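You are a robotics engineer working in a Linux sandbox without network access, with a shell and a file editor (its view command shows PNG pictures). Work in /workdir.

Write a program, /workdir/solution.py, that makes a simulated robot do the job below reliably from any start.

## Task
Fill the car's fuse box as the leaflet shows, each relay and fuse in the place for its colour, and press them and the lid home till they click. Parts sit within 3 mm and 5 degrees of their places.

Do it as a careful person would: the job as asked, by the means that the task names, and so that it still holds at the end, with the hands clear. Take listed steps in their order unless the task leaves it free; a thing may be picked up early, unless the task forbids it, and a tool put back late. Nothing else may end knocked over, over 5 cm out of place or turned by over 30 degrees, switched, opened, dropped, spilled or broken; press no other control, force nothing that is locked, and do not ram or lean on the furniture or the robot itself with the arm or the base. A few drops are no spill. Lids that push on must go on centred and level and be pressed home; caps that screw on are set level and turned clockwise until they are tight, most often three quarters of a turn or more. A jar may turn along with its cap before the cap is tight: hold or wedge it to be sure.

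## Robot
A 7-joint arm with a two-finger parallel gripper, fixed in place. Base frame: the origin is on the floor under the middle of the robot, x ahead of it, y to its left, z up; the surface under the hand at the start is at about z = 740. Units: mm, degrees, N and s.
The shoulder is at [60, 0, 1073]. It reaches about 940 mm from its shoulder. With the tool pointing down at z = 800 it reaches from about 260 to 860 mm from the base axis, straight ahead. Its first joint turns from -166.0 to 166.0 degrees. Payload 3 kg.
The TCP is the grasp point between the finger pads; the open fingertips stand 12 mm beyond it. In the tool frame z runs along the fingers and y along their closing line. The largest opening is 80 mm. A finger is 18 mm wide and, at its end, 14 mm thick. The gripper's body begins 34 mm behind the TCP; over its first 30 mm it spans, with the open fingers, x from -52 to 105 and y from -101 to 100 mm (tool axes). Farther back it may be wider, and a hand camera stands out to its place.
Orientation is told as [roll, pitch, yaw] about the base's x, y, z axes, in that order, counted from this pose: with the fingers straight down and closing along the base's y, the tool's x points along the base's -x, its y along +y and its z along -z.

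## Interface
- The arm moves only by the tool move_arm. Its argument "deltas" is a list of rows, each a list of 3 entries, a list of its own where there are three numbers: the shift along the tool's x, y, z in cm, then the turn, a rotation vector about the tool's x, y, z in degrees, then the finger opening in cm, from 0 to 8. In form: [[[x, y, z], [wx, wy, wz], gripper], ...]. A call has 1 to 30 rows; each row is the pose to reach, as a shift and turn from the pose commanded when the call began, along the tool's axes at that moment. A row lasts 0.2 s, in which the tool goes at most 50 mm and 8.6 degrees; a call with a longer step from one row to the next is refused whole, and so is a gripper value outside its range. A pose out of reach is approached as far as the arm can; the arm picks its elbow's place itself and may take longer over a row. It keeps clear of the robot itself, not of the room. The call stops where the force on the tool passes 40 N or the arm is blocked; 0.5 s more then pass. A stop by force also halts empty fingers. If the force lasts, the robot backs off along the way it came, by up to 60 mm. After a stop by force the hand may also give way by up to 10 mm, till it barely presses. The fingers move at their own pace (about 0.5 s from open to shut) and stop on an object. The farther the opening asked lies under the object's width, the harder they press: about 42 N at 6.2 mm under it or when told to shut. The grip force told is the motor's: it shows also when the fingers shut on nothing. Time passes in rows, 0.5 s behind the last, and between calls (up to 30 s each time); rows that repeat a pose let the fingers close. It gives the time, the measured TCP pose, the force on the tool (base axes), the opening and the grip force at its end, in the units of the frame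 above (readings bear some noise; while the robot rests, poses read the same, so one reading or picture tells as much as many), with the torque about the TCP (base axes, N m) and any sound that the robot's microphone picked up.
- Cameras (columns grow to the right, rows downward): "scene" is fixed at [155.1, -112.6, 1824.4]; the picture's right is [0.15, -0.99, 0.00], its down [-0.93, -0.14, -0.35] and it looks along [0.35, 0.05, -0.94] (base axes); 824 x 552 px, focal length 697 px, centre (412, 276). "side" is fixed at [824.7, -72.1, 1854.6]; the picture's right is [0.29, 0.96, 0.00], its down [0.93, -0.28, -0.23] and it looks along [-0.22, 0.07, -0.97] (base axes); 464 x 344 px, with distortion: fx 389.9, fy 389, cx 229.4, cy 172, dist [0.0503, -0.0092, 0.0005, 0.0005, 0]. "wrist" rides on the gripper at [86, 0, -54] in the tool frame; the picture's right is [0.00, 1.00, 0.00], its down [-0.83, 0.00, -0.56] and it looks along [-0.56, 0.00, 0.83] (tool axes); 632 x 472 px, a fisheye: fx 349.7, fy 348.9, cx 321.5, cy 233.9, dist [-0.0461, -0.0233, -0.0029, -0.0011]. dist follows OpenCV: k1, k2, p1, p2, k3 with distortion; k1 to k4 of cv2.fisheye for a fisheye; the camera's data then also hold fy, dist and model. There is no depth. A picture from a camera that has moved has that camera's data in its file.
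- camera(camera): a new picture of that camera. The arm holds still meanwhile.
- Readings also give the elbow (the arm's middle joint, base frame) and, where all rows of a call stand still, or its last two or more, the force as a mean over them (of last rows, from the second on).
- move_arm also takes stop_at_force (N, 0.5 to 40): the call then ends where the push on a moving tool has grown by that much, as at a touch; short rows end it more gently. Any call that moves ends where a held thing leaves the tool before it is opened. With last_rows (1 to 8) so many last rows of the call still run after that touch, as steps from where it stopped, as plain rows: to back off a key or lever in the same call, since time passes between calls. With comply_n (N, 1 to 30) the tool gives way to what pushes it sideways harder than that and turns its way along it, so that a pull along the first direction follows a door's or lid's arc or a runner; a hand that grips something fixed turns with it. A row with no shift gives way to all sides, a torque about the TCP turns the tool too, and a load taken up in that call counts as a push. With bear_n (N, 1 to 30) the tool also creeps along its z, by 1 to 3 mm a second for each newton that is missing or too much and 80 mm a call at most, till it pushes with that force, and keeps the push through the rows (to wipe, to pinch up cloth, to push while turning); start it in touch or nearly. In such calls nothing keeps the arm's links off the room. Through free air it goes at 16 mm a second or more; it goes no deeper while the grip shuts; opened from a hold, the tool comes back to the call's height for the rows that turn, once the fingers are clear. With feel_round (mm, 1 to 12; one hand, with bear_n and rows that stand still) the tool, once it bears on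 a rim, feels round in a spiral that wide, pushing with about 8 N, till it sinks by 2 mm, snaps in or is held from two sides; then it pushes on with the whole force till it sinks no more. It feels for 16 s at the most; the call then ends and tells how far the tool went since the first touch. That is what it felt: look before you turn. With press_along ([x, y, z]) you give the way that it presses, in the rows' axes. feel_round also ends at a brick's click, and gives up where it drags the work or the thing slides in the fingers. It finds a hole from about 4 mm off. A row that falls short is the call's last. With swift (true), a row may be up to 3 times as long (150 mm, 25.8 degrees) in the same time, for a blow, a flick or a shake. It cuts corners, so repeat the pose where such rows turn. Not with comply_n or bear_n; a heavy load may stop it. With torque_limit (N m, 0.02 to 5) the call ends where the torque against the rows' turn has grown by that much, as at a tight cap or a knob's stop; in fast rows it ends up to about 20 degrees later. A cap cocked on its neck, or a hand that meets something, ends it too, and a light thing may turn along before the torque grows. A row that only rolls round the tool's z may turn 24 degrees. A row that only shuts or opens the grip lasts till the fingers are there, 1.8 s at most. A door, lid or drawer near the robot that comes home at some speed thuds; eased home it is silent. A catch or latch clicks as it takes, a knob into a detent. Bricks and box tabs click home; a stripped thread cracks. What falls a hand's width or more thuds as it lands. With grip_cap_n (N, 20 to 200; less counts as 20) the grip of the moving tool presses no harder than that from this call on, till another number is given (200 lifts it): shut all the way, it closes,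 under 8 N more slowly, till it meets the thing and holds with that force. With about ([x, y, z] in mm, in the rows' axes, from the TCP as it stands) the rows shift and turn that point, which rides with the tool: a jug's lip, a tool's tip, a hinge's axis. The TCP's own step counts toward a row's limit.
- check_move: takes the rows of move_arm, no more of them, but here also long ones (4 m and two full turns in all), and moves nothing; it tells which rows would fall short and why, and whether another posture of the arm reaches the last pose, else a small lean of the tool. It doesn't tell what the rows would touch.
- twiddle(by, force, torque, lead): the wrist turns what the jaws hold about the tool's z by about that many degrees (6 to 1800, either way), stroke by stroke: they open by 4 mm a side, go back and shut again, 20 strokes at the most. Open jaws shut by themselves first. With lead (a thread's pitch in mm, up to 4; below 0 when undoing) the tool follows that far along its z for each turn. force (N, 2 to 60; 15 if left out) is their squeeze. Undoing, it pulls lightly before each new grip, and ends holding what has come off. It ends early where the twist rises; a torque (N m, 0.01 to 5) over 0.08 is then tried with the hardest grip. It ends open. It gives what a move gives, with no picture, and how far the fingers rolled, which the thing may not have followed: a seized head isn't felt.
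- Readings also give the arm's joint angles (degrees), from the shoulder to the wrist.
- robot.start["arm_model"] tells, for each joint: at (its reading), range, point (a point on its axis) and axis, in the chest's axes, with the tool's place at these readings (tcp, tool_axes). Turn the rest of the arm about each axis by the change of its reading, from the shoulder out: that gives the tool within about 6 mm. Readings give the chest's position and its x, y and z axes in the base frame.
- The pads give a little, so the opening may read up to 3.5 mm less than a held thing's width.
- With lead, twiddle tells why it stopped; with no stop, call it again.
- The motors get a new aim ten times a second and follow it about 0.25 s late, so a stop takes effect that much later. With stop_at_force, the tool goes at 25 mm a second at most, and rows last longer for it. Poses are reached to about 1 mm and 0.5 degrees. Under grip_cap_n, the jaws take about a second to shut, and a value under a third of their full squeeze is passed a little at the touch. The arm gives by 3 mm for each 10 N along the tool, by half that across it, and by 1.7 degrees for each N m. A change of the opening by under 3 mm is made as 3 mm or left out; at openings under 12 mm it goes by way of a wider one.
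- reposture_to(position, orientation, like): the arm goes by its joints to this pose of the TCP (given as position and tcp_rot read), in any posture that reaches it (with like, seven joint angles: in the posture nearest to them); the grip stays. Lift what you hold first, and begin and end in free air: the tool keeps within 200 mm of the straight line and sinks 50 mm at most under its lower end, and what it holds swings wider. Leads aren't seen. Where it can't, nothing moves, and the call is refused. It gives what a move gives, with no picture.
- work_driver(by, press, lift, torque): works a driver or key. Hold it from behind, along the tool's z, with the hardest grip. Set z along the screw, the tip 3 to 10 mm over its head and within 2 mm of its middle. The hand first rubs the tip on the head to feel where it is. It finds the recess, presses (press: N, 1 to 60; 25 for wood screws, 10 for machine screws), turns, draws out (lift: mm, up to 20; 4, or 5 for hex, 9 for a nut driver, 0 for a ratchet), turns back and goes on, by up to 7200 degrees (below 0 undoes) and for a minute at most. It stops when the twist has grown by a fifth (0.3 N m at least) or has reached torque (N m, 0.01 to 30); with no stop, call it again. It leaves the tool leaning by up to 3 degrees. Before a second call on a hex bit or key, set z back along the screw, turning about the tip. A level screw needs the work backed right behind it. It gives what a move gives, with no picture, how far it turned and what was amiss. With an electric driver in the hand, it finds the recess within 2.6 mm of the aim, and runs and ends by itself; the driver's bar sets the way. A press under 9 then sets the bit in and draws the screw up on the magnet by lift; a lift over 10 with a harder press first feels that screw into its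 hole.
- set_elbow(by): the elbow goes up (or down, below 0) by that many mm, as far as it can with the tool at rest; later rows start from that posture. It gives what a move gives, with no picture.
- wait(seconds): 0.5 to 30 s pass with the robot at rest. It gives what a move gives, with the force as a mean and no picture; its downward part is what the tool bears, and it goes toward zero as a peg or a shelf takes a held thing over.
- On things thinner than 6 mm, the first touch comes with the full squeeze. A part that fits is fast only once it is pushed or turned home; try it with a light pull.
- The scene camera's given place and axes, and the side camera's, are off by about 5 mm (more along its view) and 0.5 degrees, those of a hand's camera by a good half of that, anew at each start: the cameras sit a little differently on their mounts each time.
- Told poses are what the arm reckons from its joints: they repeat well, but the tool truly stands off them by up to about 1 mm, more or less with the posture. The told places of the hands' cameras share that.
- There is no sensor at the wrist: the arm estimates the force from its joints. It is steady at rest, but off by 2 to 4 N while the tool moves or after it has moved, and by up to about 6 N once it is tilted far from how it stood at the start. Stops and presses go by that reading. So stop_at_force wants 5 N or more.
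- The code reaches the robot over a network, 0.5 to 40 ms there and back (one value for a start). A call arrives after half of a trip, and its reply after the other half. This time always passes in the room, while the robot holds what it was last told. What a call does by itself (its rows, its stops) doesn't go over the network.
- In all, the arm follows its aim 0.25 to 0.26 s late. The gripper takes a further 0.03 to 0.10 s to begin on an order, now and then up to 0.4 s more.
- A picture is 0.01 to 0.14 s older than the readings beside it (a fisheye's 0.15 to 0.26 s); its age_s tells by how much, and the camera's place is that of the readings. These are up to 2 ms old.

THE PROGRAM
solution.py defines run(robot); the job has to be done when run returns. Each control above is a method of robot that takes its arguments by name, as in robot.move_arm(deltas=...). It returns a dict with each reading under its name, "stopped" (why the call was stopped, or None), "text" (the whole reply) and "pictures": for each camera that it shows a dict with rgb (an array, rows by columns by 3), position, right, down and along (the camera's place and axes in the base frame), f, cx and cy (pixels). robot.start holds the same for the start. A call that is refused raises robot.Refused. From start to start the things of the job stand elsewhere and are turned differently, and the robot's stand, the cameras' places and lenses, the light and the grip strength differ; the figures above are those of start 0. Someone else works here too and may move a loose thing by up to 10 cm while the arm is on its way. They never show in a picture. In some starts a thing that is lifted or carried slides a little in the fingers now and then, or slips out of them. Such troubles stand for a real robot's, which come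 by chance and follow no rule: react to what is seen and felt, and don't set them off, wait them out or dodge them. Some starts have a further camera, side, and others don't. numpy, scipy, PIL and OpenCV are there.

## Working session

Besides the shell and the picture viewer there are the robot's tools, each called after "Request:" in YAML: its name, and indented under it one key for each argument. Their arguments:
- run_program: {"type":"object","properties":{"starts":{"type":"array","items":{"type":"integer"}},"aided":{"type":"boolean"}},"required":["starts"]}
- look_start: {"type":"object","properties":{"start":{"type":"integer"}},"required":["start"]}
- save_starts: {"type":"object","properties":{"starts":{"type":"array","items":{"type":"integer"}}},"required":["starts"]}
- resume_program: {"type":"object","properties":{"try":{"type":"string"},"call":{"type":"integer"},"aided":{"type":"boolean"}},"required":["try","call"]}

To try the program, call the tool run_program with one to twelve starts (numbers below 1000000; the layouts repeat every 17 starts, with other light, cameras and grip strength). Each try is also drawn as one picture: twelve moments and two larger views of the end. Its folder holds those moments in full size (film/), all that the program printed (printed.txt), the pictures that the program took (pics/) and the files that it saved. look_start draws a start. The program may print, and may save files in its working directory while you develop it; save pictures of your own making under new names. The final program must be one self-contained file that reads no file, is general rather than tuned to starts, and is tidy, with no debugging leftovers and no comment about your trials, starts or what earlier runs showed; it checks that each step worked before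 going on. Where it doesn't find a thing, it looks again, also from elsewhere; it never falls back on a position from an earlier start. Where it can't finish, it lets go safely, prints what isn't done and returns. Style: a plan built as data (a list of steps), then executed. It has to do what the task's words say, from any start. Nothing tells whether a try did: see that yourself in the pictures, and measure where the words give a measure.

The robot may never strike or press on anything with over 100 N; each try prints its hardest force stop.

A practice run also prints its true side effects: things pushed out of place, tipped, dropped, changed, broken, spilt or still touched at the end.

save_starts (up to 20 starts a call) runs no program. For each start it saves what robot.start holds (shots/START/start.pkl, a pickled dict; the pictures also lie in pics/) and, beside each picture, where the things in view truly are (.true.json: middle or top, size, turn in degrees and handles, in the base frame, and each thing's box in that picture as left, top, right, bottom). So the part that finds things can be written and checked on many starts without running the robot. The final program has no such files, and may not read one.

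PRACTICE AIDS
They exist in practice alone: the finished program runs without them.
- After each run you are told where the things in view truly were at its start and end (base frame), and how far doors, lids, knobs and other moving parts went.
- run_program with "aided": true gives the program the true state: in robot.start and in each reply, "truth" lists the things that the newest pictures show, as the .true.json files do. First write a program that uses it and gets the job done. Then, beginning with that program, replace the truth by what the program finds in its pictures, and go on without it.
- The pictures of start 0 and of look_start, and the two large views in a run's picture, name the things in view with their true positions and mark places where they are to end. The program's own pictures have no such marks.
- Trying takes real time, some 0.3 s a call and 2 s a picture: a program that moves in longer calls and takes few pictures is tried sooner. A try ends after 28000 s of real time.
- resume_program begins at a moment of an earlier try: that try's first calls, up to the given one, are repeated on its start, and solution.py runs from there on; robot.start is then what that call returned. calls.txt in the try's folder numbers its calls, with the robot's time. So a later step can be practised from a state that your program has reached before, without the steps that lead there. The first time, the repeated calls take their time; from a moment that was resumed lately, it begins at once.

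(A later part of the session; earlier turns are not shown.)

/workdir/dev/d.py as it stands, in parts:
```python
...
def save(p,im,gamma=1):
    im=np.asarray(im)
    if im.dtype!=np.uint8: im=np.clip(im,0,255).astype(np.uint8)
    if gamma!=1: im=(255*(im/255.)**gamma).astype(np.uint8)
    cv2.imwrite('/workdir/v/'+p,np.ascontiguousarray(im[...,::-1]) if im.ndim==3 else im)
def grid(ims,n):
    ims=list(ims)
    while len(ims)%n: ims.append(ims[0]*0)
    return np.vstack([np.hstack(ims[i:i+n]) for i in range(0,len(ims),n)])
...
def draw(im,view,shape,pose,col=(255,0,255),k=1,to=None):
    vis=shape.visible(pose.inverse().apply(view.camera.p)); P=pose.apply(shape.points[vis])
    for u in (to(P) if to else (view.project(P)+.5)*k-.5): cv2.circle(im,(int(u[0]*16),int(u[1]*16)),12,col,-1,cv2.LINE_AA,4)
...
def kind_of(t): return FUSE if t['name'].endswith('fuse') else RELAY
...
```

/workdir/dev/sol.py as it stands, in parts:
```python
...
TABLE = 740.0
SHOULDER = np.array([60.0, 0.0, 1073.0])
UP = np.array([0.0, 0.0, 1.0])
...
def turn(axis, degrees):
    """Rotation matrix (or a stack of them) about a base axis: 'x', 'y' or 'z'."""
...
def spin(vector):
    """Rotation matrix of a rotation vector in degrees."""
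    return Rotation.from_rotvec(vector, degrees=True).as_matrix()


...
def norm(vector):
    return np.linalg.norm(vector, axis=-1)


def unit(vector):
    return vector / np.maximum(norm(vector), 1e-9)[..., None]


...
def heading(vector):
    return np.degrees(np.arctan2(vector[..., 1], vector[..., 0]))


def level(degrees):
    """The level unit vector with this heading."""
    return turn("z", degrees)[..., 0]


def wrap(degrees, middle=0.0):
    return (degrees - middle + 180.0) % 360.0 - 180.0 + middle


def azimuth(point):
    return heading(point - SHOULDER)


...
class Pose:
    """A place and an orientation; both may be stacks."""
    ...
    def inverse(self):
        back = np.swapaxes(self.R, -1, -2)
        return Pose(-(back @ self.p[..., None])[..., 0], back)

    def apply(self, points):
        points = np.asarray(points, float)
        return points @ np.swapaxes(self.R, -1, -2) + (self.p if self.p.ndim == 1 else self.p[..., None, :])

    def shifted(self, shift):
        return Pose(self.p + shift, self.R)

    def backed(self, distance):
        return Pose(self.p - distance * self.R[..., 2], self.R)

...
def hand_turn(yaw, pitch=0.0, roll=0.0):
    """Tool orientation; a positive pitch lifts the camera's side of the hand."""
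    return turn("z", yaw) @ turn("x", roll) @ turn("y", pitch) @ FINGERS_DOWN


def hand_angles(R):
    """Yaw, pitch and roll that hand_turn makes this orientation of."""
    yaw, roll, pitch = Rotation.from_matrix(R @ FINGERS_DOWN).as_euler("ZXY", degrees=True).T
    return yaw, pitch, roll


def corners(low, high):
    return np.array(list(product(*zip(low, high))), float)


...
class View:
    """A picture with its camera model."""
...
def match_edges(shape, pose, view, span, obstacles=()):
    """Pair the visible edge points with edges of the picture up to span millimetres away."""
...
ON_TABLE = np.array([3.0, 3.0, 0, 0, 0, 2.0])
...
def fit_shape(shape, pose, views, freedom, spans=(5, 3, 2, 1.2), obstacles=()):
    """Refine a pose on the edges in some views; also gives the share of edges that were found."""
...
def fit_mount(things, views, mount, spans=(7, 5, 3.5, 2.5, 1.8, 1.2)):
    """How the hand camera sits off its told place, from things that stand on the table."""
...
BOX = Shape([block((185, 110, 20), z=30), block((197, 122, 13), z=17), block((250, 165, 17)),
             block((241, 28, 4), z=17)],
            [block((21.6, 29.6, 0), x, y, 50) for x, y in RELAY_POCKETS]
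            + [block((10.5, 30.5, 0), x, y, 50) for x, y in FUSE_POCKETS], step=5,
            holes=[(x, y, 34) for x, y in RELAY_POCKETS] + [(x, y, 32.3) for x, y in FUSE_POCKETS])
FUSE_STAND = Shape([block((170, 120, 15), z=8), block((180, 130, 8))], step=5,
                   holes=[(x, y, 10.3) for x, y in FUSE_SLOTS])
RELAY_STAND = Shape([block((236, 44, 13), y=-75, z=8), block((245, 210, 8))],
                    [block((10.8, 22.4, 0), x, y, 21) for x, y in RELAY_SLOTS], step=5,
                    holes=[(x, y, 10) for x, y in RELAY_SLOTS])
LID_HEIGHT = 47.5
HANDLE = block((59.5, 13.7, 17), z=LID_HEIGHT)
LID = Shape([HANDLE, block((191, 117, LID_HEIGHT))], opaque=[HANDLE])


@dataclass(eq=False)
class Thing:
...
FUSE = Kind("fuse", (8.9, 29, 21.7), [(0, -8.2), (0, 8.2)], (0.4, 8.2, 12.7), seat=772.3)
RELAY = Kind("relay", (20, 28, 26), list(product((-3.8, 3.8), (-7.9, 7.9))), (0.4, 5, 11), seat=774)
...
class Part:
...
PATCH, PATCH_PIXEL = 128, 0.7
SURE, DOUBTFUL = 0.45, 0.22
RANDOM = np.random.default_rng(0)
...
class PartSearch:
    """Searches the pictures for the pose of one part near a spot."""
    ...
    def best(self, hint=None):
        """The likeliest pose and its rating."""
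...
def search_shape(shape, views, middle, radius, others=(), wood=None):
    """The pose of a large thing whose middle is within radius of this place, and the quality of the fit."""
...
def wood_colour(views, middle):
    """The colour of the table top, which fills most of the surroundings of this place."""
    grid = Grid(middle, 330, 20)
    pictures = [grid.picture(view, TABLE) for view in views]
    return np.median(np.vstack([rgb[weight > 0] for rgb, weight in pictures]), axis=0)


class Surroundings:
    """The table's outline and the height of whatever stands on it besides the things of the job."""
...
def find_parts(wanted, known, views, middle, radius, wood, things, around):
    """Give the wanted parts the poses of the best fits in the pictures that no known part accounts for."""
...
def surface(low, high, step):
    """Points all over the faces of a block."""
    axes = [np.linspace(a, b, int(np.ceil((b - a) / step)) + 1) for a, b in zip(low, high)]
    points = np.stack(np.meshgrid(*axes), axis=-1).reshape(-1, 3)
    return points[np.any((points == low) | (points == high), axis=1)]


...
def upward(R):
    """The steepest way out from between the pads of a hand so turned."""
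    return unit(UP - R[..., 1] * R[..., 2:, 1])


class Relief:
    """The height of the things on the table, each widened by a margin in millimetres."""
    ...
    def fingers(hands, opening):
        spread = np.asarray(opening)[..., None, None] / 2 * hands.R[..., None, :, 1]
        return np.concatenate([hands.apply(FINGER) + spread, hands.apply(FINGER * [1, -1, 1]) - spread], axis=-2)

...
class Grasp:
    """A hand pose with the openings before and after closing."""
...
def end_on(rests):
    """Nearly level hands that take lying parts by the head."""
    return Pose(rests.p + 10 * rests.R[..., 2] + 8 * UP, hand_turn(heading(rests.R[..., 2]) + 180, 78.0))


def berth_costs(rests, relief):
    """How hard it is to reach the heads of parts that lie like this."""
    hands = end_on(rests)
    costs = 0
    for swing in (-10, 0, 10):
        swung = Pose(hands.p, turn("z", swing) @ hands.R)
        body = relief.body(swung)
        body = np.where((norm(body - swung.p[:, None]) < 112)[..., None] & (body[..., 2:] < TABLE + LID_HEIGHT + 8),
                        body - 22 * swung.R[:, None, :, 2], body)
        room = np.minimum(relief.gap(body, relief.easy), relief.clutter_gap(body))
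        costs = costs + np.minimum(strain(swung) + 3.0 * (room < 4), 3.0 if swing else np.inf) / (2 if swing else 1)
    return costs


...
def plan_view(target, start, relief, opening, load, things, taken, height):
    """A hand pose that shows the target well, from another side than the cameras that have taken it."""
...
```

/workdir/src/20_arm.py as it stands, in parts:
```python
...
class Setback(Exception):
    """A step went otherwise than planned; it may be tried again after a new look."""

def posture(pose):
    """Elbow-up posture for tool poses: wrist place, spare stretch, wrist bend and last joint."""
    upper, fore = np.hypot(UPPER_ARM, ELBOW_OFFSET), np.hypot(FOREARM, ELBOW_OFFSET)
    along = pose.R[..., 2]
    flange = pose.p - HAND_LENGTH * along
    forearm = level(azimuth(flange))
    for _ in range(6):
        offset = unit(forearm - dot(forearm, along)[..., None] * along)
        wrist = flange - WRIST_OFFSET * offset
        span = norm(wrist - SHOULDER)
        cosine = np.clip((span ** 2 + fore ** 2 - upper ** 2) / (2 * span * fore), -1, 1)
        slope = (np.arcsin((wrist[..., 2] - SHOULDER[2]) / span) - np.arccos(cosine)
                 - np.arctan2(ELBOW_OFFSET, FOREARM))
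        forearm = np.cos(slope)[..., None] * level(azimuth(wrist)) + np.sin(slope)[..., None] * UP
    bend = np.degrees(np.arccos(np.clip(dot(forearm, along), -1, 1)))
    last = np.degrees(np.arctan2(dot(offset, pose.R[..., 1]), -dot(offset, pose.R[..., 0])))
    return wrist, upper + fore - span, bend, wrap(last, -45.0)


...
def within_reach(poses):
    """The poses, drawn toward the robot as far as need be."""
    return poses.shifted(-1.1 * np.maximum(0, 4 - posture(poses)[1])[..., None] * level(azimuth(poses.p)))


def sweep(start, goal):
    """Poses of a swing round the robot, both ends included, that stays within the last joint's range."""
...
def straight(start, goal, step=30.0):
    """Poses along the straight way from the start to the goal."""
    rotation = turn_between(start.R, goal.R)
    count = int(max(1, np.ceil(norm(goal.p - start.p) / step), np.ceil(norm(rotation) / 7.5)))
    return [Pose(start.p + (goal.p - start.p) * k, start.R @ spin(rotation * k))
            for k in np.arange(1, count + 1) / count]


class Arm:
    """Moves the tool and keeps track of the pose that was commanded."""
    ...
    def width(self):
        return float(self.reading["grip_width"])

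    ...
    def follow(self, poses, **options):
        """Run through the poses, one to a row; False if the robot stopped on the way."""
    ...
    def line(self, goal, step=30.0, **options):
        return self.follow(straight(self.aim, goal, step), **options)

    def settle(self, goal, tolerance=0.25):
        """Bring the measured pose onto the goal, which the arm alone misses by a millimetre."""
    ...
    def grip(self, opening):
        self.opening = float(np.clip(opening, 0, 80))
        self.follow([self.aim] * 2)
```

View /workdir/v/a.png

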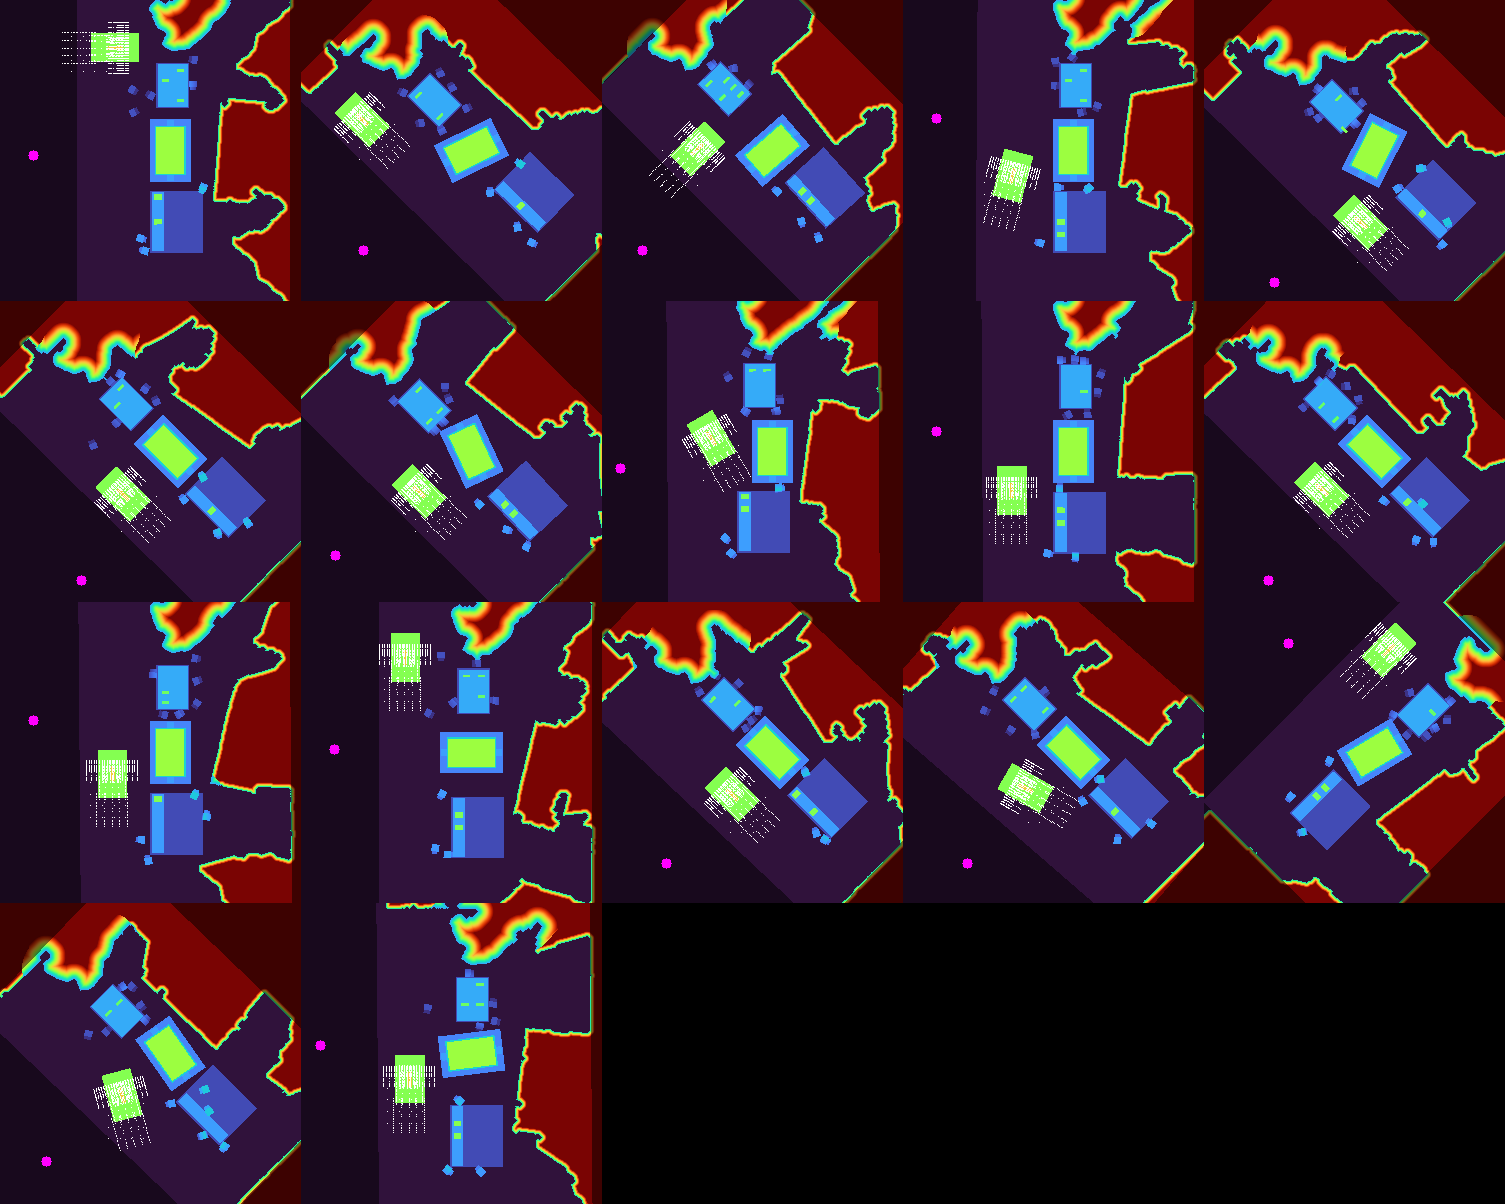

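```bash
cd /workdir; python3 - <<'EOF'
s=open('src/65_plans.py').read()
s=s.replace("hand_turn(heading(rests.R[..., 2]) + 180, 78.0)","hand_turn(heading(rests.R[..., 2]), 78.0)")
s=s.replace('''        body = np.where((norm(body - swung.p[:, None]) < 112)[..., None] & (body[..., 2:] < TABLE + LID_HEIGHT + 8),
                        body - 22 * swung.R[:, None, :, 2], body)
''','')
open('src/65_plans.py','w').write(s)
EOF
cat > src/70_scene.py <<'EOF'
# ---------------------------------------------------------------- keeping track of the table

class Scene:
    """What is known of the things on the table, and the moves that only serve to see them."""

    def __init__(self, arm, parts):
        self.arm = arm
        self.parts = parts
        self.seated = {}
        self.things = {}
        self.mount = Pose(np.zeros(3), np.eye(3))
        self.wood = self.around = None
        self.held = self.in_hand = None

    @property
    def box(self):
        return self.things["box"]

    @property
    def lid(self):
        return self.things["lid"]

    @property
    def standing(self):
        return [thing for thing in self.things.values() if thing is not self.held]

    @property
    def loose(self):
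        return [part for part in self.parts if part not in self.seated and part is not self.held]

    def relief(self, without=None):
        for part, seat in self.seated.items():
            part.pose = self.box.pose @ seat
        return Relief(self.around, [solid for item in list(self.things.values()) + self.parts
                                    if item not in (without, self.held) and item.pose is not None
                                    for solid in item.solids])

    def load(self):
        """Points of the held thing in the tool frame."""
        if self.held is None:
            return None
        return self.in_hand.apply(np.vstack([surface(low, high, 20) for _, low, high in self.held.solids]))

    def move(self, poses, **options):
        if not self.arm.follow(poses, **options):
            raise Setback(f"the arm stopped on its way ({self.arm.reading['stopped'] or 'out of reach'})")

    def travel(self, goal, relief=None):
        """Swing over to the goal, as high above the things as need be."""
        path = sweep(self.arm.aim, goal)
        if self.around is not None:
            room = (relief or self.relief()).room(path, self.arm.width, self.load())
            needed = path.p[:, 2] + np.maximum(0, 14 - room)
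            rows = np.arange(len(needed))
            heights = np.max(needed - 14 * np.abs(rows[:, None] - rows), axis=1)
            path = path.shifted((heights - path.p[:, 2])[:, None] * UP)
        path = within_reach(path)
        poses = [path[k] for k in range(1, len(path.p))]
        if norm(path.p[0] - self.arm.aim.p) > 0.5:
            poses = straight(self.arm.aim, path[0], 18) + poses
        if norm(path.p[-1] - goal.p) > 0.1:
            poses += straight(path[-1], goal, 12)
        self.move(poses)

    def look(self):
        self.move([self.arm.aim])
        view = View(self.arm.robot.camera(camera="wrist")["pictures"]["wrist"], self.arm.pose, self.arm.width)
        view.camera = view.told @ self.mount
        return view

    def look_down(self, place, yaw):
        """A picture from high above with this place of the table near its middle."""
        goal = within_reach(Pose(np.append((place - 50 * level(yaw))[:2], 1030.0), hand_turn(yaw)))
        if self.arm.aim.p[2] < 1000 and self.around is None:
            self.move(straight(self.arm.aim, within_reach(Pose(np.append(self.arm.aim.p[:2], 1030.0), self.arm.aim.R))))
        self.travel(goal)
        return self.look()

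    def look_close(self, target, views, height=170.0):
        """A picture of the target from nearby, from another side than these views."""
        relief = self.relief()
        goal = plan_view(target, self.arm.aim, relief, self.arm.width, self.load(), self.standing,
                         [view.camera.p for view in views], height)
        if goal is None:
            return self.look_down(target, azimuth(target))
        self.travel(goal, relief)
        return self.look()

    def first_bearing(self):
        """The direction in which to look for the box."""
        if "box" in self.things:
            return azimuth(self.box.pose.p)
        bearing = azimuth(self.arm.aim.p)
        views = [View(self.arm.robot.camera(camera="scene")["pictures"]["scene"])]
        pose, quality = search_shape(BOX, views, SHOULDER + 450 * level(bearing), 560)
        return azimuth(pose.p) if quality > 0.4 else bearing

    def find_things(self, views, middle, radius):
        """The box, the stands and the lid, as far as the pictures show them."""
        found = {}
        for name, shape, needed in THINGS:
            if name in self.things and self.things[name] is self.held:
                found[name] = self.held
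                continue
            others = [thing for thing in found.values() if thing is not self.held]
            pose, quality = search_shape(shape, views, middle, radius, others, self.wood)
            log("found", name, pose and pose.p, pose and pose.yaw, quality)
            if quality > needed:
                found[name] = Thing(name, shape, pose)
        return found

    def survey(self):
        """Look over the whole table afresh."""
        bearing = self.first_bearing()
        middle, views = SHOULDER + 580 * level(bearing), []
        for r, swings in ((480, (-28, 0, 28)), (680, (36, 12, -12, -36)), (400, (-55, -25, 25, 55))):
            places = [SHOULDER + r * level(bearing + swing) for swing in swings]
            places.sort(key=lambda place: azimuth(place) * np.sign(bearing - azimuth(self.arm.aim.p)))
            views += [self.look_down(place, azimuth(place)) for place in places]
            self.wood = wood_colour(views, middle)
            found = self.find_things(views, middle, 600)
            if len(found) == len(THINGS):
                break
        if "box" not in found or "lid" not in found:
            raise Setback("the box or its lid is nowhere to be seen")
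        self.things = found
        stands = [thing.pose.p for thing in found.values() if thing.shape in (FUSE_STAND, RELAY_STAND)]
        stands.sort(key=lambda place: norm(place - self.arm.aim.p))
        for place, swings in zip(stands, ((-55, 10, 75, 140), (140, 75, 10, -55))):
            views += [self.look_down(place, azimuth(place) + swing) for swing in swings]
        self.mount = fit_mount([thing for thing in self.standing if thing.shape is not LID], views, self.mount)
        if self.lid is not self.held:
            self.lid.pose, _ = search_shape(LID, views, self.lid.pose.p, 60, [], self.wood)
        self.wood = wood_colour(views, self.box.pose.p)
        self.around = Surroundings(views, self.wood, self.standing)
        for part in self.loose:
            part.pose, part.score = None, 0.0
        self.search(self.loose, views, self.box.pose.p, 620)

    def search(self, wanted, views, middle, radius):
        """Find these parts in the pictures, and look closer at those that stay in doubt."""
        for closer in (True, True, False):
            known = [part for part in self.parts if part.pose is not None and part not in wanted + [self.held]]
            for part in wanted:
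                part.pose, part.score = None, 0.0
            find_parts(wanted, known, views, middle, radius, self.wood, self.standing, self.around)
            log("search", [(part.name, part.pose and part.pose.p.round(), round(part.score, 2)) for part in wanted])
            wanted = [part for part in wanted if part.score < CREDIBLE]
            doubted = [part.pose.p for part in wanted if part.pose is not None]
            if not closer or not doubted:
                break
            for place in doubted:
                views.append(self.look_close(place, views))

    def check_things(self, views, place):
        """Follow small shifts of the things near this place; a setback if one has gone."""
        for thing in self.standing:
            if norm((thing.pose.p - place)[:2]) < 230:
                others = [other for other in self.standing if other is not thing]
                seen = sum(len(m.index) for view in views if (m := match_edges(thing.shape, thing.pose, view, 1, others)))
                if seen > 60:
                    pose, quality = fit_shape(thing.shape, thing.pose, views, ON_TABLE, (4, 2, 1.2), others)
                    log("check", thing.name, seen, quality, pose.p - thing.pose.p, wrap(pose.yaw - thing.pose.yaw))
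                    if quality < (0.12 if thing.shape is LID else 0.25):
                        raise Moved(f"the {thing.name} is not where it was")
                    thing.pose = pose

    def measure(self, part, views):
        """Fit the part anew in these pictures; False if they do not show it where it was."""
        pose, score = PartSearch(part.kind, part.colour, part.pose.p, views, self.wood, self.standing).best(part.pose)
        log("measure", part.name, len(views), score, pose and pose.p, pose and pose.p - part.pose.p, pose and pose.R[2])
        if score < CREDIBLE:
            return False
        part.pose, part.score = pose, score
        return True
EOF
cat > src/80_job.py <<'EOF'
# ---------------------------------------------------------------- the job

class Job:
    def __init__(self, robot, parts):
        self.arm = Arm(robot)
        self.scene = Scene(self.arm, parts)
        self.failures = []

    def seats(self, kind, pocket):
        """The two ways round in which a part sits in a pocket, in the box's frame."""
        return [Pose(np.array([*pocket, kind.seat - TABLE]), turn("z", yaw)) for yaw in (0, 180)]

    def hover(self, grasp):
        """Go to where the camera sees the place of a grasp between the open fingers."""
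        self.scene.travel(within_reach(grasp.hand.shifted(50 * upward(grasp.hand.R)).backed(25)))
        self.arm.grip(max(grasp.opening, 50))
        return self.scene.look()

    def lower(self, goal, distance=30.0):
        """Come gently down onto the goal; gives how far above it the hand met something."""
        arm, above = self.arm, goal.shifted(distance * upward(goal.R))
        self.scene.move(straight(arm.aim, above, 15))
        arm.settle(above)
        lag = Pose(arm.aim.p - arm.pose.p, arm.aim.R @ arm.pose.R.T)
        if arm.line(Pose(goal.p + lag.p, lag.R @ goal.R), 2.0, stop_at_force=8):
            return 0.0
        return max(0.01, arm.pose.p[2] - goal.p[2])

    def rise(self, distance=35.0):
        self.scene.move(straight(self.arm.aim, within_reach(self.arm.aim.shifted(distance * upward(self.arm.aim.R))), 8))

    def take(self, item, grasp):
        """Close the hand on a part or the lid and lift it."""
        arm, scene = self.arm, self.scene
        arm.grip(grasp.opening)
        self.failures.append(grasp.hand)
        short = self.lower(grasp.hand)
        log("take", item.name, "short", short, "off", arm.pose.p - grasp.hand.p)
        if short > 2.5:
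            self.rise()
            raise Setback(f"the hand met something beside the {item.name}")
        if not short:
            arm.settle(grasp.hand, 0.4)
        arm.grip(0)
        log("  width", arm.width, "for", grasp.width, arm.force)
        if arm.width < 0.7 * grasp.width:
            arm.grip(grasp.opening)
            self.rise()
            raise Setback(f"the fingers missed the {item.name}")
        scene.held, scene.in_hand = item, squeezed(item, arm.pose.inverse() @ item.pose, arm.width)
        self.rise()
        self.failures.pop()

    def let_go(self, opening):
        scene = self.scene
        scene.held.pose = self.arm.pose @ scene.in_hand
        scene.held = None
        self.arm.grip(opening)
        self.rise()


def squeezed(item, pose, width):
    """Where a thing comes to lie in the tool frame as the fingers close on it down to this width."""
    body = corners(*HANDLE) if item.name == "lid" else item.kind.corners
    axis = np.argmax(np.abs(pose.R[1]))
    askew = np.cross(pose.R[:, axis] * np.sign(pose.R[1, axis]), [0, 1, 0])
    turns = spin(np.outer(np.linspace(1, 0, 21), np.degrees(np.arcsin(norm(askew))) * unit(askew))) @ pose.R
    spans = turns[:, 1] @ body.T
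    k = np.argmin(np.abs(np.ptp(spans, axis=1) - width - 0.8) + 0.02 * np.arange(21))
    middle = pose.apply(body.mean(axis=0)) if item.name == "lid" else pose.p
    place = middle - turns[k] @ pose.inverse().apply(middle)
    place[1] = -(spans[k].max() + spans[k].min()) / 2
    return Pose(place, turns[k])
EOF
python3 - <<'EOF'
s=open('/workdir/src/45_things.py').read()
s=s.replace('''opaque=[HANDLE])
''','''opaque=[HANDLE])
THINGS = [("box", BOX, 0.4), ("fuse stand", FUSE_STAND, 0.4), ("relay stand", RELAY_STAND, 0.3), ("lid", LID, 0.2)]
''')
open('/workdir/src/45_things.py','w').write(s)
s=open('/workdir/src/50_parts.py').read()
s=s.replace("SURE, DOUBTFUL = 0.45, 0.22","SURE, CREDIBLE, DOUBTFUL = 0.45, 0.3, 0.2")
open('/workdir/src/50_parts.py','w').write(s)
s=open('/workdir/src/20_arm.py').read()
s=s.replace('''def posture(pose):''','''class Moved(Setback):
    """The table is no longer as it was seen."""


def log(*items):
    print(*[round(float(x), 2) if isinstance(x, (float, np.floating)) else x for x in items], file=LOG, flush=True)


LOG = open("log.txt", "a")
np.set_printoptions(precision=2, suppress=True, linewidth=200, legacy="1.25")


def posture(pose):''')
open('/workdir/src/20_arm.py','w').write(s)
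EOF
python3 dev/build.py; cd dev;  export OMP_NUM_THREADS=1 OPENBLAS_NUM_THREADS=1; python3 t17.py "range(17)" | cut -c1-200
cat > hooks.py <<'EOF'
import sys,pickle; sys.path.insert(0,'/workdir/dev')
import sol
from sol import *
VIEWS=[]
_look=Scene.look
def look(self):
    v=_look(self); P=lambda p:None if p is None else (p.p,p.R)
    n=len(VIEWS); VIEWS.append(n)
    log('view',n,self.arm.pose.p,np.array(hand_angles(self.arm.pose.R)).round(),'t',self.arm.reading['t'])
    pickle.dump(dict(pic=dict(rgb=cv2.imencode('.png',v.rgb)[1],position=v.told.p,right=v.told.R[:,0],down=v.told.R[:,1],along=v.told.R[:,2],f=v.focal[0],fy=v.focal[1],cx=v.centre[0],cy=v.centre[1],dist=v.fisheye,model='fisheye'),
        hand=P(v.hand),opening=v.opening,mount=P(self.mount),wood=self.wood,held=self.held and self.held.name,in_hand=P(self.in_hand),
        things={k:P(t.pose) for k,t in self.things.items()},parts=[(p.name,P(p.pose)) for p in self.parts]),open(f'view{n:03d}.pkl','wb'))
    return v
Scene.look=look
def allparts(): return [Part(RELAY,c) for c in 'white black blue black green'.split()]+[Part(FUSE,c) for c in 'blue orange yellow green yellow red green orange'.split()]
EOF
cat > exp1.py <<'EOF'
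from hooks import *
def run(robot):
    J=Job(robot,allparts()); S=J.scene; a=J.arm
    S.survey()
    near=lambda x,y:min(S.parts,key=lambda p:norm(p.pose.p[:2]-[x,y]))
    def fresh(part):
        V=[S.look_close(part.pose.p,[])]; S.check_things(V,part.pose.p); S.measure(part,V); return V
    def trial(part,skew,tag):
        V=fresh(part); yaw=heading(part.pose.R[:,1])-90+skew; az=azimuth(part.pose.p)
        if abs(wrap(yaw-az-45))>90: yaw+=180
        R=hand_turn(yaw); sp=(part.pose.apply(part.kind.corners)-part.pose.p)@R[:,1]; w=np.ptp(sp)
        p=part.pose.p+R[:,1]*(sp.max()+sp.min())/2; p[2]=753
        g=Grasp(Pose(p,R),w+10,w,0); V.append(J.hover(g)); S.measure(part,V)
        try:
            J.take(part,g); print(tag,part.name,'extent',round(w,1),'width',a.width); S.look()
            a.line(a.aim.shifted(np.array([0,30,30.]))); a.line(a.aim.shifted(np.array([0,-30,-30.]))); print('   after',a.width)
            J.lower(g.hand.shifted(.5*UP)); J.let_go(w+10)
        except Setback as e: print(tag,e)
    o1,o2,rl=near(456,261),near(459,173),near(489,-332)
    for part,sk in ((o2,15),(o2,30),(o2,45),(o2,90),(o2,70),(o2,-55),(rl,90),(rl,30)): trial(part,sk,f'skew{sk}')
    # drag
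    part=o1; V=fresh(part); R=hand_turn(azimuth(part.pose.p)); a.grip(0)
    top=Pose(part.pose.p+16.5*UP,R); S.travel(top.shifted(40*UP)); s=J.lower(top.shifted(-6*UP)); print('touch',a.pose.p-top.p,a.force)
    a.line(a.aim.shifted(-2.0*UP),1); print(a.force)
    p0=part.pose.p; a.line(a.aim.shifted(np.array([-40.,0,0])),4); print('dragged',a.pose.p-top.p,a.force); J.rise(); a.grip(60)
    part.pose=part.pose.shifted(np.array([-40.,0,0])); V=fresh(part); print(part.pose.p-p0)
EOF
echo 'import sys; sys.path.insert(0,"/workdir/dev")
from exp1 import run' > ../solution.py
```

```text
0 0.07 0.3 lid (0.0, array([180.,   0.,   0.])) st r 560.0 -23.0 [inf inf inf 0.  0.  0.  4.5 6.3 0.  4.5] Hy c0.8 sk0 p84 r0 gap5[-7.    0.    9.53] Hy c0.5 sk0 p78 r0 gap5[-2.  0.  9.]
1 0.08 0.3 lid (0.5, array([180., -16.,   0.])) st r 400.0 62.0 [0.  0.  0.  0.  1.5 0.  inf 0.  6.  6. ] Hy c0.8 sk0 p84 r0 gap5[-7.    0.    9.53] Hy c0.5 sk0 p78 r0 gap5[-2.  0.  9.]
2 0.07 0.3 lid (0.5, array([180.,   8.,   0.])) st r 440.0 70.0 [0.  0.  0.  0.  1.5 0.  1.5 0.  0.  6. ] Hy c0.9 sk0 p84 r0 gap5[-7.    0.    9.53] Hy c0.6 sk0 p78 r0 gap5[-2.  0.  9.]
3 0.04 0.3 lid (0.2, array([180.,   0.,   0.])) st r 380.0 112.0 [0.  1.5 0.  0.  0.  0.  0.  inf 4.5 6. ] Hy c0.8 sk0 p84 r0 gap5[-7.    0.    9.53] Hy c0.3 sk0 p84 r0 gap5[-1.  0.  9.]
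4 0.07 0.3 lid (1.0, array([-0., 24.,  0.])) st r 420.0 100.0 [0.  1.5 0.  0.  0.  0.  0.  inf 1.5 6. ] Hy c0.8 sk0 p84 r0 gap5[-7.    0.    9.53] Hy c0.5 sk0 p78 r0 gap5[-2.  0.  9.]
5 0.07 0.3 lid (0.0, array([-0.,  0.,  0.])) st r 380.0 71.0 [ 0.  0.  0.  0.  0.  0. inf  0.  6.  6.] Hy c0.8 sk0 p84 r0 gap5[-7.    0.    9.53] Hy c0.5 sk0 p78 r0 gap5[-2. -0.  9.]
6 0.07 0.3 lid (2.0, array([ -0., -32.,   0.])) st r 420.0 98.0 [ 0.  0.  0.  0.  0.  0.  0. inf  6.  6.] Hy c0.8 sk0 p84 r0 gap5[-7.    0.    9.53] Hy c0.5 sk0 p78 r0 gap5[-2.  0.  9.]
7 0.04 0.3 lid (0.0, array([180.,   0.,   0.])) st r 360.0 51.0 [ 0.  6.  0.  0.  0.  0. inf  0.  6.  6.] Hy c1.3 sk0 p72 r0 gap5[-9.    0.   10.84] Hy c0.6 sk0 p72 r0 gap5[-3. -0.  9.]
8 0.04 0.3 lid (0.0, array([-0.,  0.,  0.])) st r 380.0 128.0 [0.  0.  0.  0.  0.  0.  0.  1.5 6.  6. ] Hy c0.8 sk0 p84 r0 gap5[-7.    0.    9.53] Hy c0.3 sk0 p84 r0 gap5[-1.  0.  9.]
9 0.07 0.2 lid (0.6, array([180., -16.,   0.])) st r 420.0 76.0 [ 0.  0.  0.  0.  0.  0. inf  0.  6.  6.] Hy c0.8 sk0 p84 r0 gap5[-7.    0.    9.53] Hy c0.5 sk0 p78 r0 gap5[-2.  0.  9.]
10 0.04 0.3 lid (0.9, array([ -0., -24.,   0.])) st r 380.0 124.0 [ 0.  0.  0.  0.  0.  0.  0. inf  6.  6.] Hy c0.8 sk0 p84 r0 gap5[-7.    0.    9.53] Hy c0.3 sk0 p84 r0 gap5[-1.  0.  9.]
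11 0.04 0.3 lid (0.0, array([-0.,  0.,  0.])) st r 460.0 38.0 [6.  6.2 6.  0.  0.  0.  0.  0.  3.  6. ] Hy c0.9 sk0 p84 r0 gap5[-7.    0.    9.53] Hy c0.4 sk0 p84 r0 gap5[-1.  0.  9.]
12 0.07 0.3 lid (0.7, array([ -0., -16.,   0.])) st r 380.0 89.0 [ 0.  0.  0.  0.  0.  0. inf inf  6.  6.] Hy c0.8 sk0 p84 r0 gap5[-7.    0.    9.53] Hy c0.5 sk0 p78 r0 gap5[-2.  0.  9.]
13 0.07 0.3 lid (0.0, array([-0.,  0.,  0.])) st r 380.0 98.0 [0.  0.  0.  0.  1.5 0.  inf inf 6.  4.5] Hy c0.8 sk0 p84 r0 gap5[-7.   -0.    9.53] Hy c0.5 sk0 p78 r0 gap5[-2.  0.  9.]
14 0.07 0.3 lid (0.0, array([-0.,  0.,  0.])) st r 480.0 16.0 [inf inf inf 0.  0.  0.  0.  1.5 0.  6. ] Hy c0.8 sk0 p84 r0 gap5[-7.    0.    9.53] Hy c0.3 sk0 p84 r0 gap5[-1.  0.  9.]
15 0.07 0.3 lid (1.0, array([ -0., -24.,   0.])) st r 400.0 64.0 [0.  1.5 0.  0.  0.  0.  inf 0.  1.5 6. ] Hy c1.5 sk0 p78 r0 gap5[-8.   -0.   10.26] Hy c0.9 sk0 p78 r0 gap5[-2.  0.  9.]
16 0.04 0.3 lid (0.0, array([-0.,  0.,  0.])) st r 380.0 111.0 [ 0.  0.  0.  0.  0.  0.  0. inf  0.  6.] Hy c0.8 sk0 p84 r0 gap5[-7.    0.    9.53] Hy c0.3 sk0 p84 r0 gap5[-1.  0.  9.]
```

Request:
run_program:
  starts: [17]
  aided: true

```text
start 17: the program ran to its end; ended at 300 s after 266 calls; force stops 0; side effects: none; picture: runs/017_start17/film.png
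truly, at the start (base frame, mm): fuse box middle [605.0, 20.0, 765.0], turned -90.0 degrees; blue fuse middle [695.0, 279.0, 748.0], turned -3.0 degrees; orange fuse middle [456.0, 261.0, 744.0], turned -33.0 degrees; yellow fuse middle [645.0, 220.0, 767.0], turned -90.0 degrees; green fuse middle [524.0, 241.0, 744.0], turned -141.0 degrees; yellow fuse middle [585.0, 300.0, 767.0], turned -90.0 degrees; red fuse middle [645.0, 340.0, 767.0], turned -90.0 degrees; green fuse middle [695.0, 383.0, 744.0], turned 170.0 degrees; orange fuse middle [459.0, 173.0, 744.0], turned 27.0 degrees; white relay middle [489.0, -332.0, 750.0], turned -16.0 degrees; black relay middle [555.0, -165.0, 768.0], turned -90.0 degrees; blue relay middle [733.0, -133.0, 756.0], turned 68.0 degrees; black relay middle [498.0, -380.0, 750.0], turned 162.0 degrees; green relay middle [555.0, -265.0, 768.0], turned -90.0 degrees; clear lid middle [713.0, -335.0, 777.0], turned -127.0 degrees; relay stand middle [630.0, -265.0, 750.0], turned -90.0 degrees
truly, at the end (base frame, mm): fuse box middle [605.0, 20.0, 765.0], turned -90.0 degrees; blue fuse middle [695.0, 279.0, 748.0], turned -3.0 degrees; orange fuse middle [421.0, 261.0, 744.0], turned -33.0 degrees; yellow fuse middle [645.0, 220.0, 767.0], turned -90.0 degrees; green fuse middle [524.0, 241.0, 744.0], turned -141.0 degrees; yellow fuse middle [585.0, 300.0, 767.0], turned -90.0 degrees; red fuse middle [645.0, 340.0, 767.0], turned -90.0 degrees; green fuse middle [695.0, 383.0, 744.0], turned 170.0 degrees; orange fuse middle [461.0, 182.0, 744.0], turned 33.0 degrees; white relay middle [489.0, -332.0, 750.0], turned -16.0 degrees; black relay middle [555.0, -165.0, 768.0], turned -90.0 degrees; blue relay middle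 [734.0, -133.0, 756.0], turned 68.0 degrees; black relay middle [499.0, -381.0, 750.0], turned 162.0 degrees; green relay middle [555.0, -265.0, 768.0], turned -90.0 degrees; clear lid middle [713.0, -336.0, 777.0], turned -127.0 degrees; fuse stand middle [615.0, 280.0, 751.0], turned -90.0 degrees
skew15 orange fuse extent 34.8 width 28.4
   after 28.4
skew30 orange fuse extent 40.5 width 34.2
   after 34.2
skew45 orange fuse extent 43.3 width 41.2
   after 41.2
skew90 orange fuse extent 34.4 width 33.6
   after 33.6
skew70 orange fuse extent 41.5 width 33.6
   after 33.6
skew-55 orange fuse extent 43.6 width 41.5
   after 41.5
skew90 the hand met something beside the white relay
skew30 the hand met something beside the white relay
touch [0.74 0.2  0.45] [ 0.2 -1.  -0.3]
[-1.1 -1.9  4.7]
dragged [-38.96  -0.     0.45] [ 0.7 -1.7  3. ]
[-34.09   0.23   0.  ]
```

```bash
cd /workdir/runs/017_start17; grep -v '^view' log.txt | cut -c1-420 | head -50; cat >> ../../dev/d.py <<'EOF'
def rview(run,n):
    import glob
    r=pickle.load(open(glob.glob(f'/workdir/runs/{run}/view{n:03d}.pkl')[0],'rb')); r['pic']['rgb']=cv2.imdecode(r['pic']['rgb'],1)
    v=View(r['pic'],Pose(*r['hand']),r['opening']); v.camera=v.told@Pose(*r['mount']); v.r=r
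    sh={n:s for n,s,_ in THINGS}; v.things=[Thing(k,sh[k],Pose(*p)) for k,p in r['things'].items()]; v.held=r['held']; v.in_hand=r['in_hand'] and Pose(*r['in_hand']); v.wood=r['wood']
    v.parts=[Part(FUSE if n.endswith('fuse') else RELAY,n.split()[0],Pose(*p)) for n,p in r['parts'] if p]
    return v
def nviews(run):
    import glob
    return len(glob.glob(f'/workdir/runs/{run}/view*.pkl'))
EOF
cd ../../dev; cat > t18.py <<'EOF'
from d import *
ims=[]
for n in range(nviews(sys.argv[1])):
    v=rview(sys.argv[1],n)
    if v.held:
        im=(255*(v.rgb/255.)**.7).astype(np.uint8); draw(im,v,kind_of({'name':v.held}).shape,v.hand@v.in_hand,(0,255,255)); ims.append(im[150:472,130:510])
save('a.png',grid(ims,3))
EOF
python3 t18.py 017_start17
```

```text
found box [605.08  19.21 740.  ] -90.07 0.6
found fuse stand [615.15 279.56 740.  ] 89.93 0.7
found relay stand [ 629.54 -267.43  740.  ] -90.11 0.7
found lid [ 709.05 -335.45  746.12] 52.64 0.71
search [('white relay', array([ 484., -331.,  750.]), 0.61), ('black relay', array([ 504., -382.,  750.]), 0.57), ('blue relay', array([ 736., -129.,  754.]), 0.54), ('black relay', array([ 556., -165.,  774.]), 0.49), ('green relay', array([ 555., -265.,  774.]), 0.52), ('blue fuse', array([695., 285., 748.]), 0.64), ('orange fuse', array([451., 264., 744.]), 0.68), ('yellow fuse', array([585., 300., 774.]), 0.53), 
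check box 383 0.6 [ 0.4  -0.05  0.  ] 0.02
check fuse stand 176 0.7 [0.17 0.46 0.  ] 0.05
measure orange fuse 1 0.44 [453.89 170.66 744.45] [-0.09  0.55  0.  ] [-1.  0. -0.]
measure orange fuse 2 0.45 [453.84 170.62 744.45] [-0.05 -0.04  0.  ] [-1.  0. -0.]
take orange fuse short 0.0 off [-0.07 -0.32 -0.1 ]
  width 28.4 for 34.79 [-1.5  0.3 -0.2]
check box 442 0.63 [-0.28  0.73  0.  ] -0.03
check fuse stand 111 0.69 [-0.54  0.26  0.  ] 0.07
measure orange fuse 1 0.36 [457.59 172.68 742.56] [ 2.72  3.05 -2.3 ] [-1.    0.04  0.04]
measure orange fuse 2 0.74 [457.16 172.11 744.45] [-0.43 -0.57  1.89] [-1.  0. -0.]
take orange fuse short 0.0 off [ 0.22 -0.11  0.4 ]
  width 34.2 for 40.51 [-2.5 -0.9 -0.1]
check box 230 0.61 [-0.59 -0.16  0.  ] -0.04
check fuse stand 213 0.74 [-0.11 -0.35  0.  ] -0.1
measure orange fuse 1 0.95 [459.64 173.12 744.45] [ 0.66  1.56 -0.2 ] [-1. -0.  0.]
measure orange fuse 2 0.9 [459.65 173.22 744.45] [0.01 0.1  0.  ] [-1. -0. -0.]
take orange fuse short 0.0 off [-0.04  0.35  0.  ]
  width 41.2 for 43.27 [-0.3  0.8 -1.3]
check box 141 0.6 [0.42 0.09 0.  ] 0.09
check fuse stand 238 0.75 [0.31 0.3  0.  ] 0.02
measure orange fuse 1 1.01 [459.75 171.94 744.45] [-0.87  0.03  0.09] [-1.  0. -0.]
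measure orange fuse 2 0.92 [459.69 171.88 744.45] [-0.07 -0.06  0.  ] [-1.  0. -0.]
take orange fuse short 0.0 off [-0.21  0.18 -0.3 ]
  width 33.6 for 34.4 [-1.  -0.6  0. ]
check fuse stand 224 0.74 [-0.1  -0.28  0.  ] 0.01
measure orange fuse 1 1.11 [460.34 171.88 744.45] [ 0.08 -0.2  -0.83] [-1.  0.  0.]
measure orange fuse 2 0.95 [460.34 171.78 744.45] [-0.  -0.1  0. ] [-1.  0. -0.]
take orange fuse short 0.0 off [ 0.51 -0.86  0.2 ]
  width 33.6 for 41.49 [-2.4 -0.1 -0.2]
check box 69 0.5 [-0.28 -0.05  0.  ] 0.01
check fuse stand 274 0.77 [-0.19  0.09  0.  ] -0.06
measure orange fuse 1 0.92 [456.68 177.75 744.45] [-2.49  6.65 -1.07] [-1.  0. -0.]
measure orange fuse 2 0.9 [456.78 177.81 744.45] [0.11 0.06 0.  ] [-1.  0. -0.]
take orange fuse short 0.0 off [0.6  0.21 0.  ]
  width 41.5 for 43.55 [-1.3 -1.5 -0.3]
check relay stand 237 0.73 [-0.51  0.08  0.  ] -0.06
measure white relay 1 0.58 [ 483.5 -331.2  750. ] [-0.41  0.17  0.  ] [-1. -0. -0.]
measure white relay 2 0.61 [ 483.55 -331.26  750.  ] [ 0.05 -0.06  0.  ] [-1. -0. -0.]
take white relay short 7.7 off [ 0.5  -0.12  7.7 ]
check relay stand 439 0.71 [0.47 0.05 0.  ] 0.06
check lid 227 0.55 [-0.24  0.3   0.  ] 0.13
measure white relay 1 0.71 [ 483.67 -331.26  750.  ] [ 0.12 -0.    0.  ] [-1. -0. -0.]
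measure white relay 2 0.62 [ 483.92 -331.23  750.  ] [0.26 0.03 0.  ] [-1.  0. -0.]
take white relay short 19.9 off [ 0.64 -0.59 19.9 ]
check fuse stand 136 0.66 [0.71 0.27 0.  ] 0.13
```

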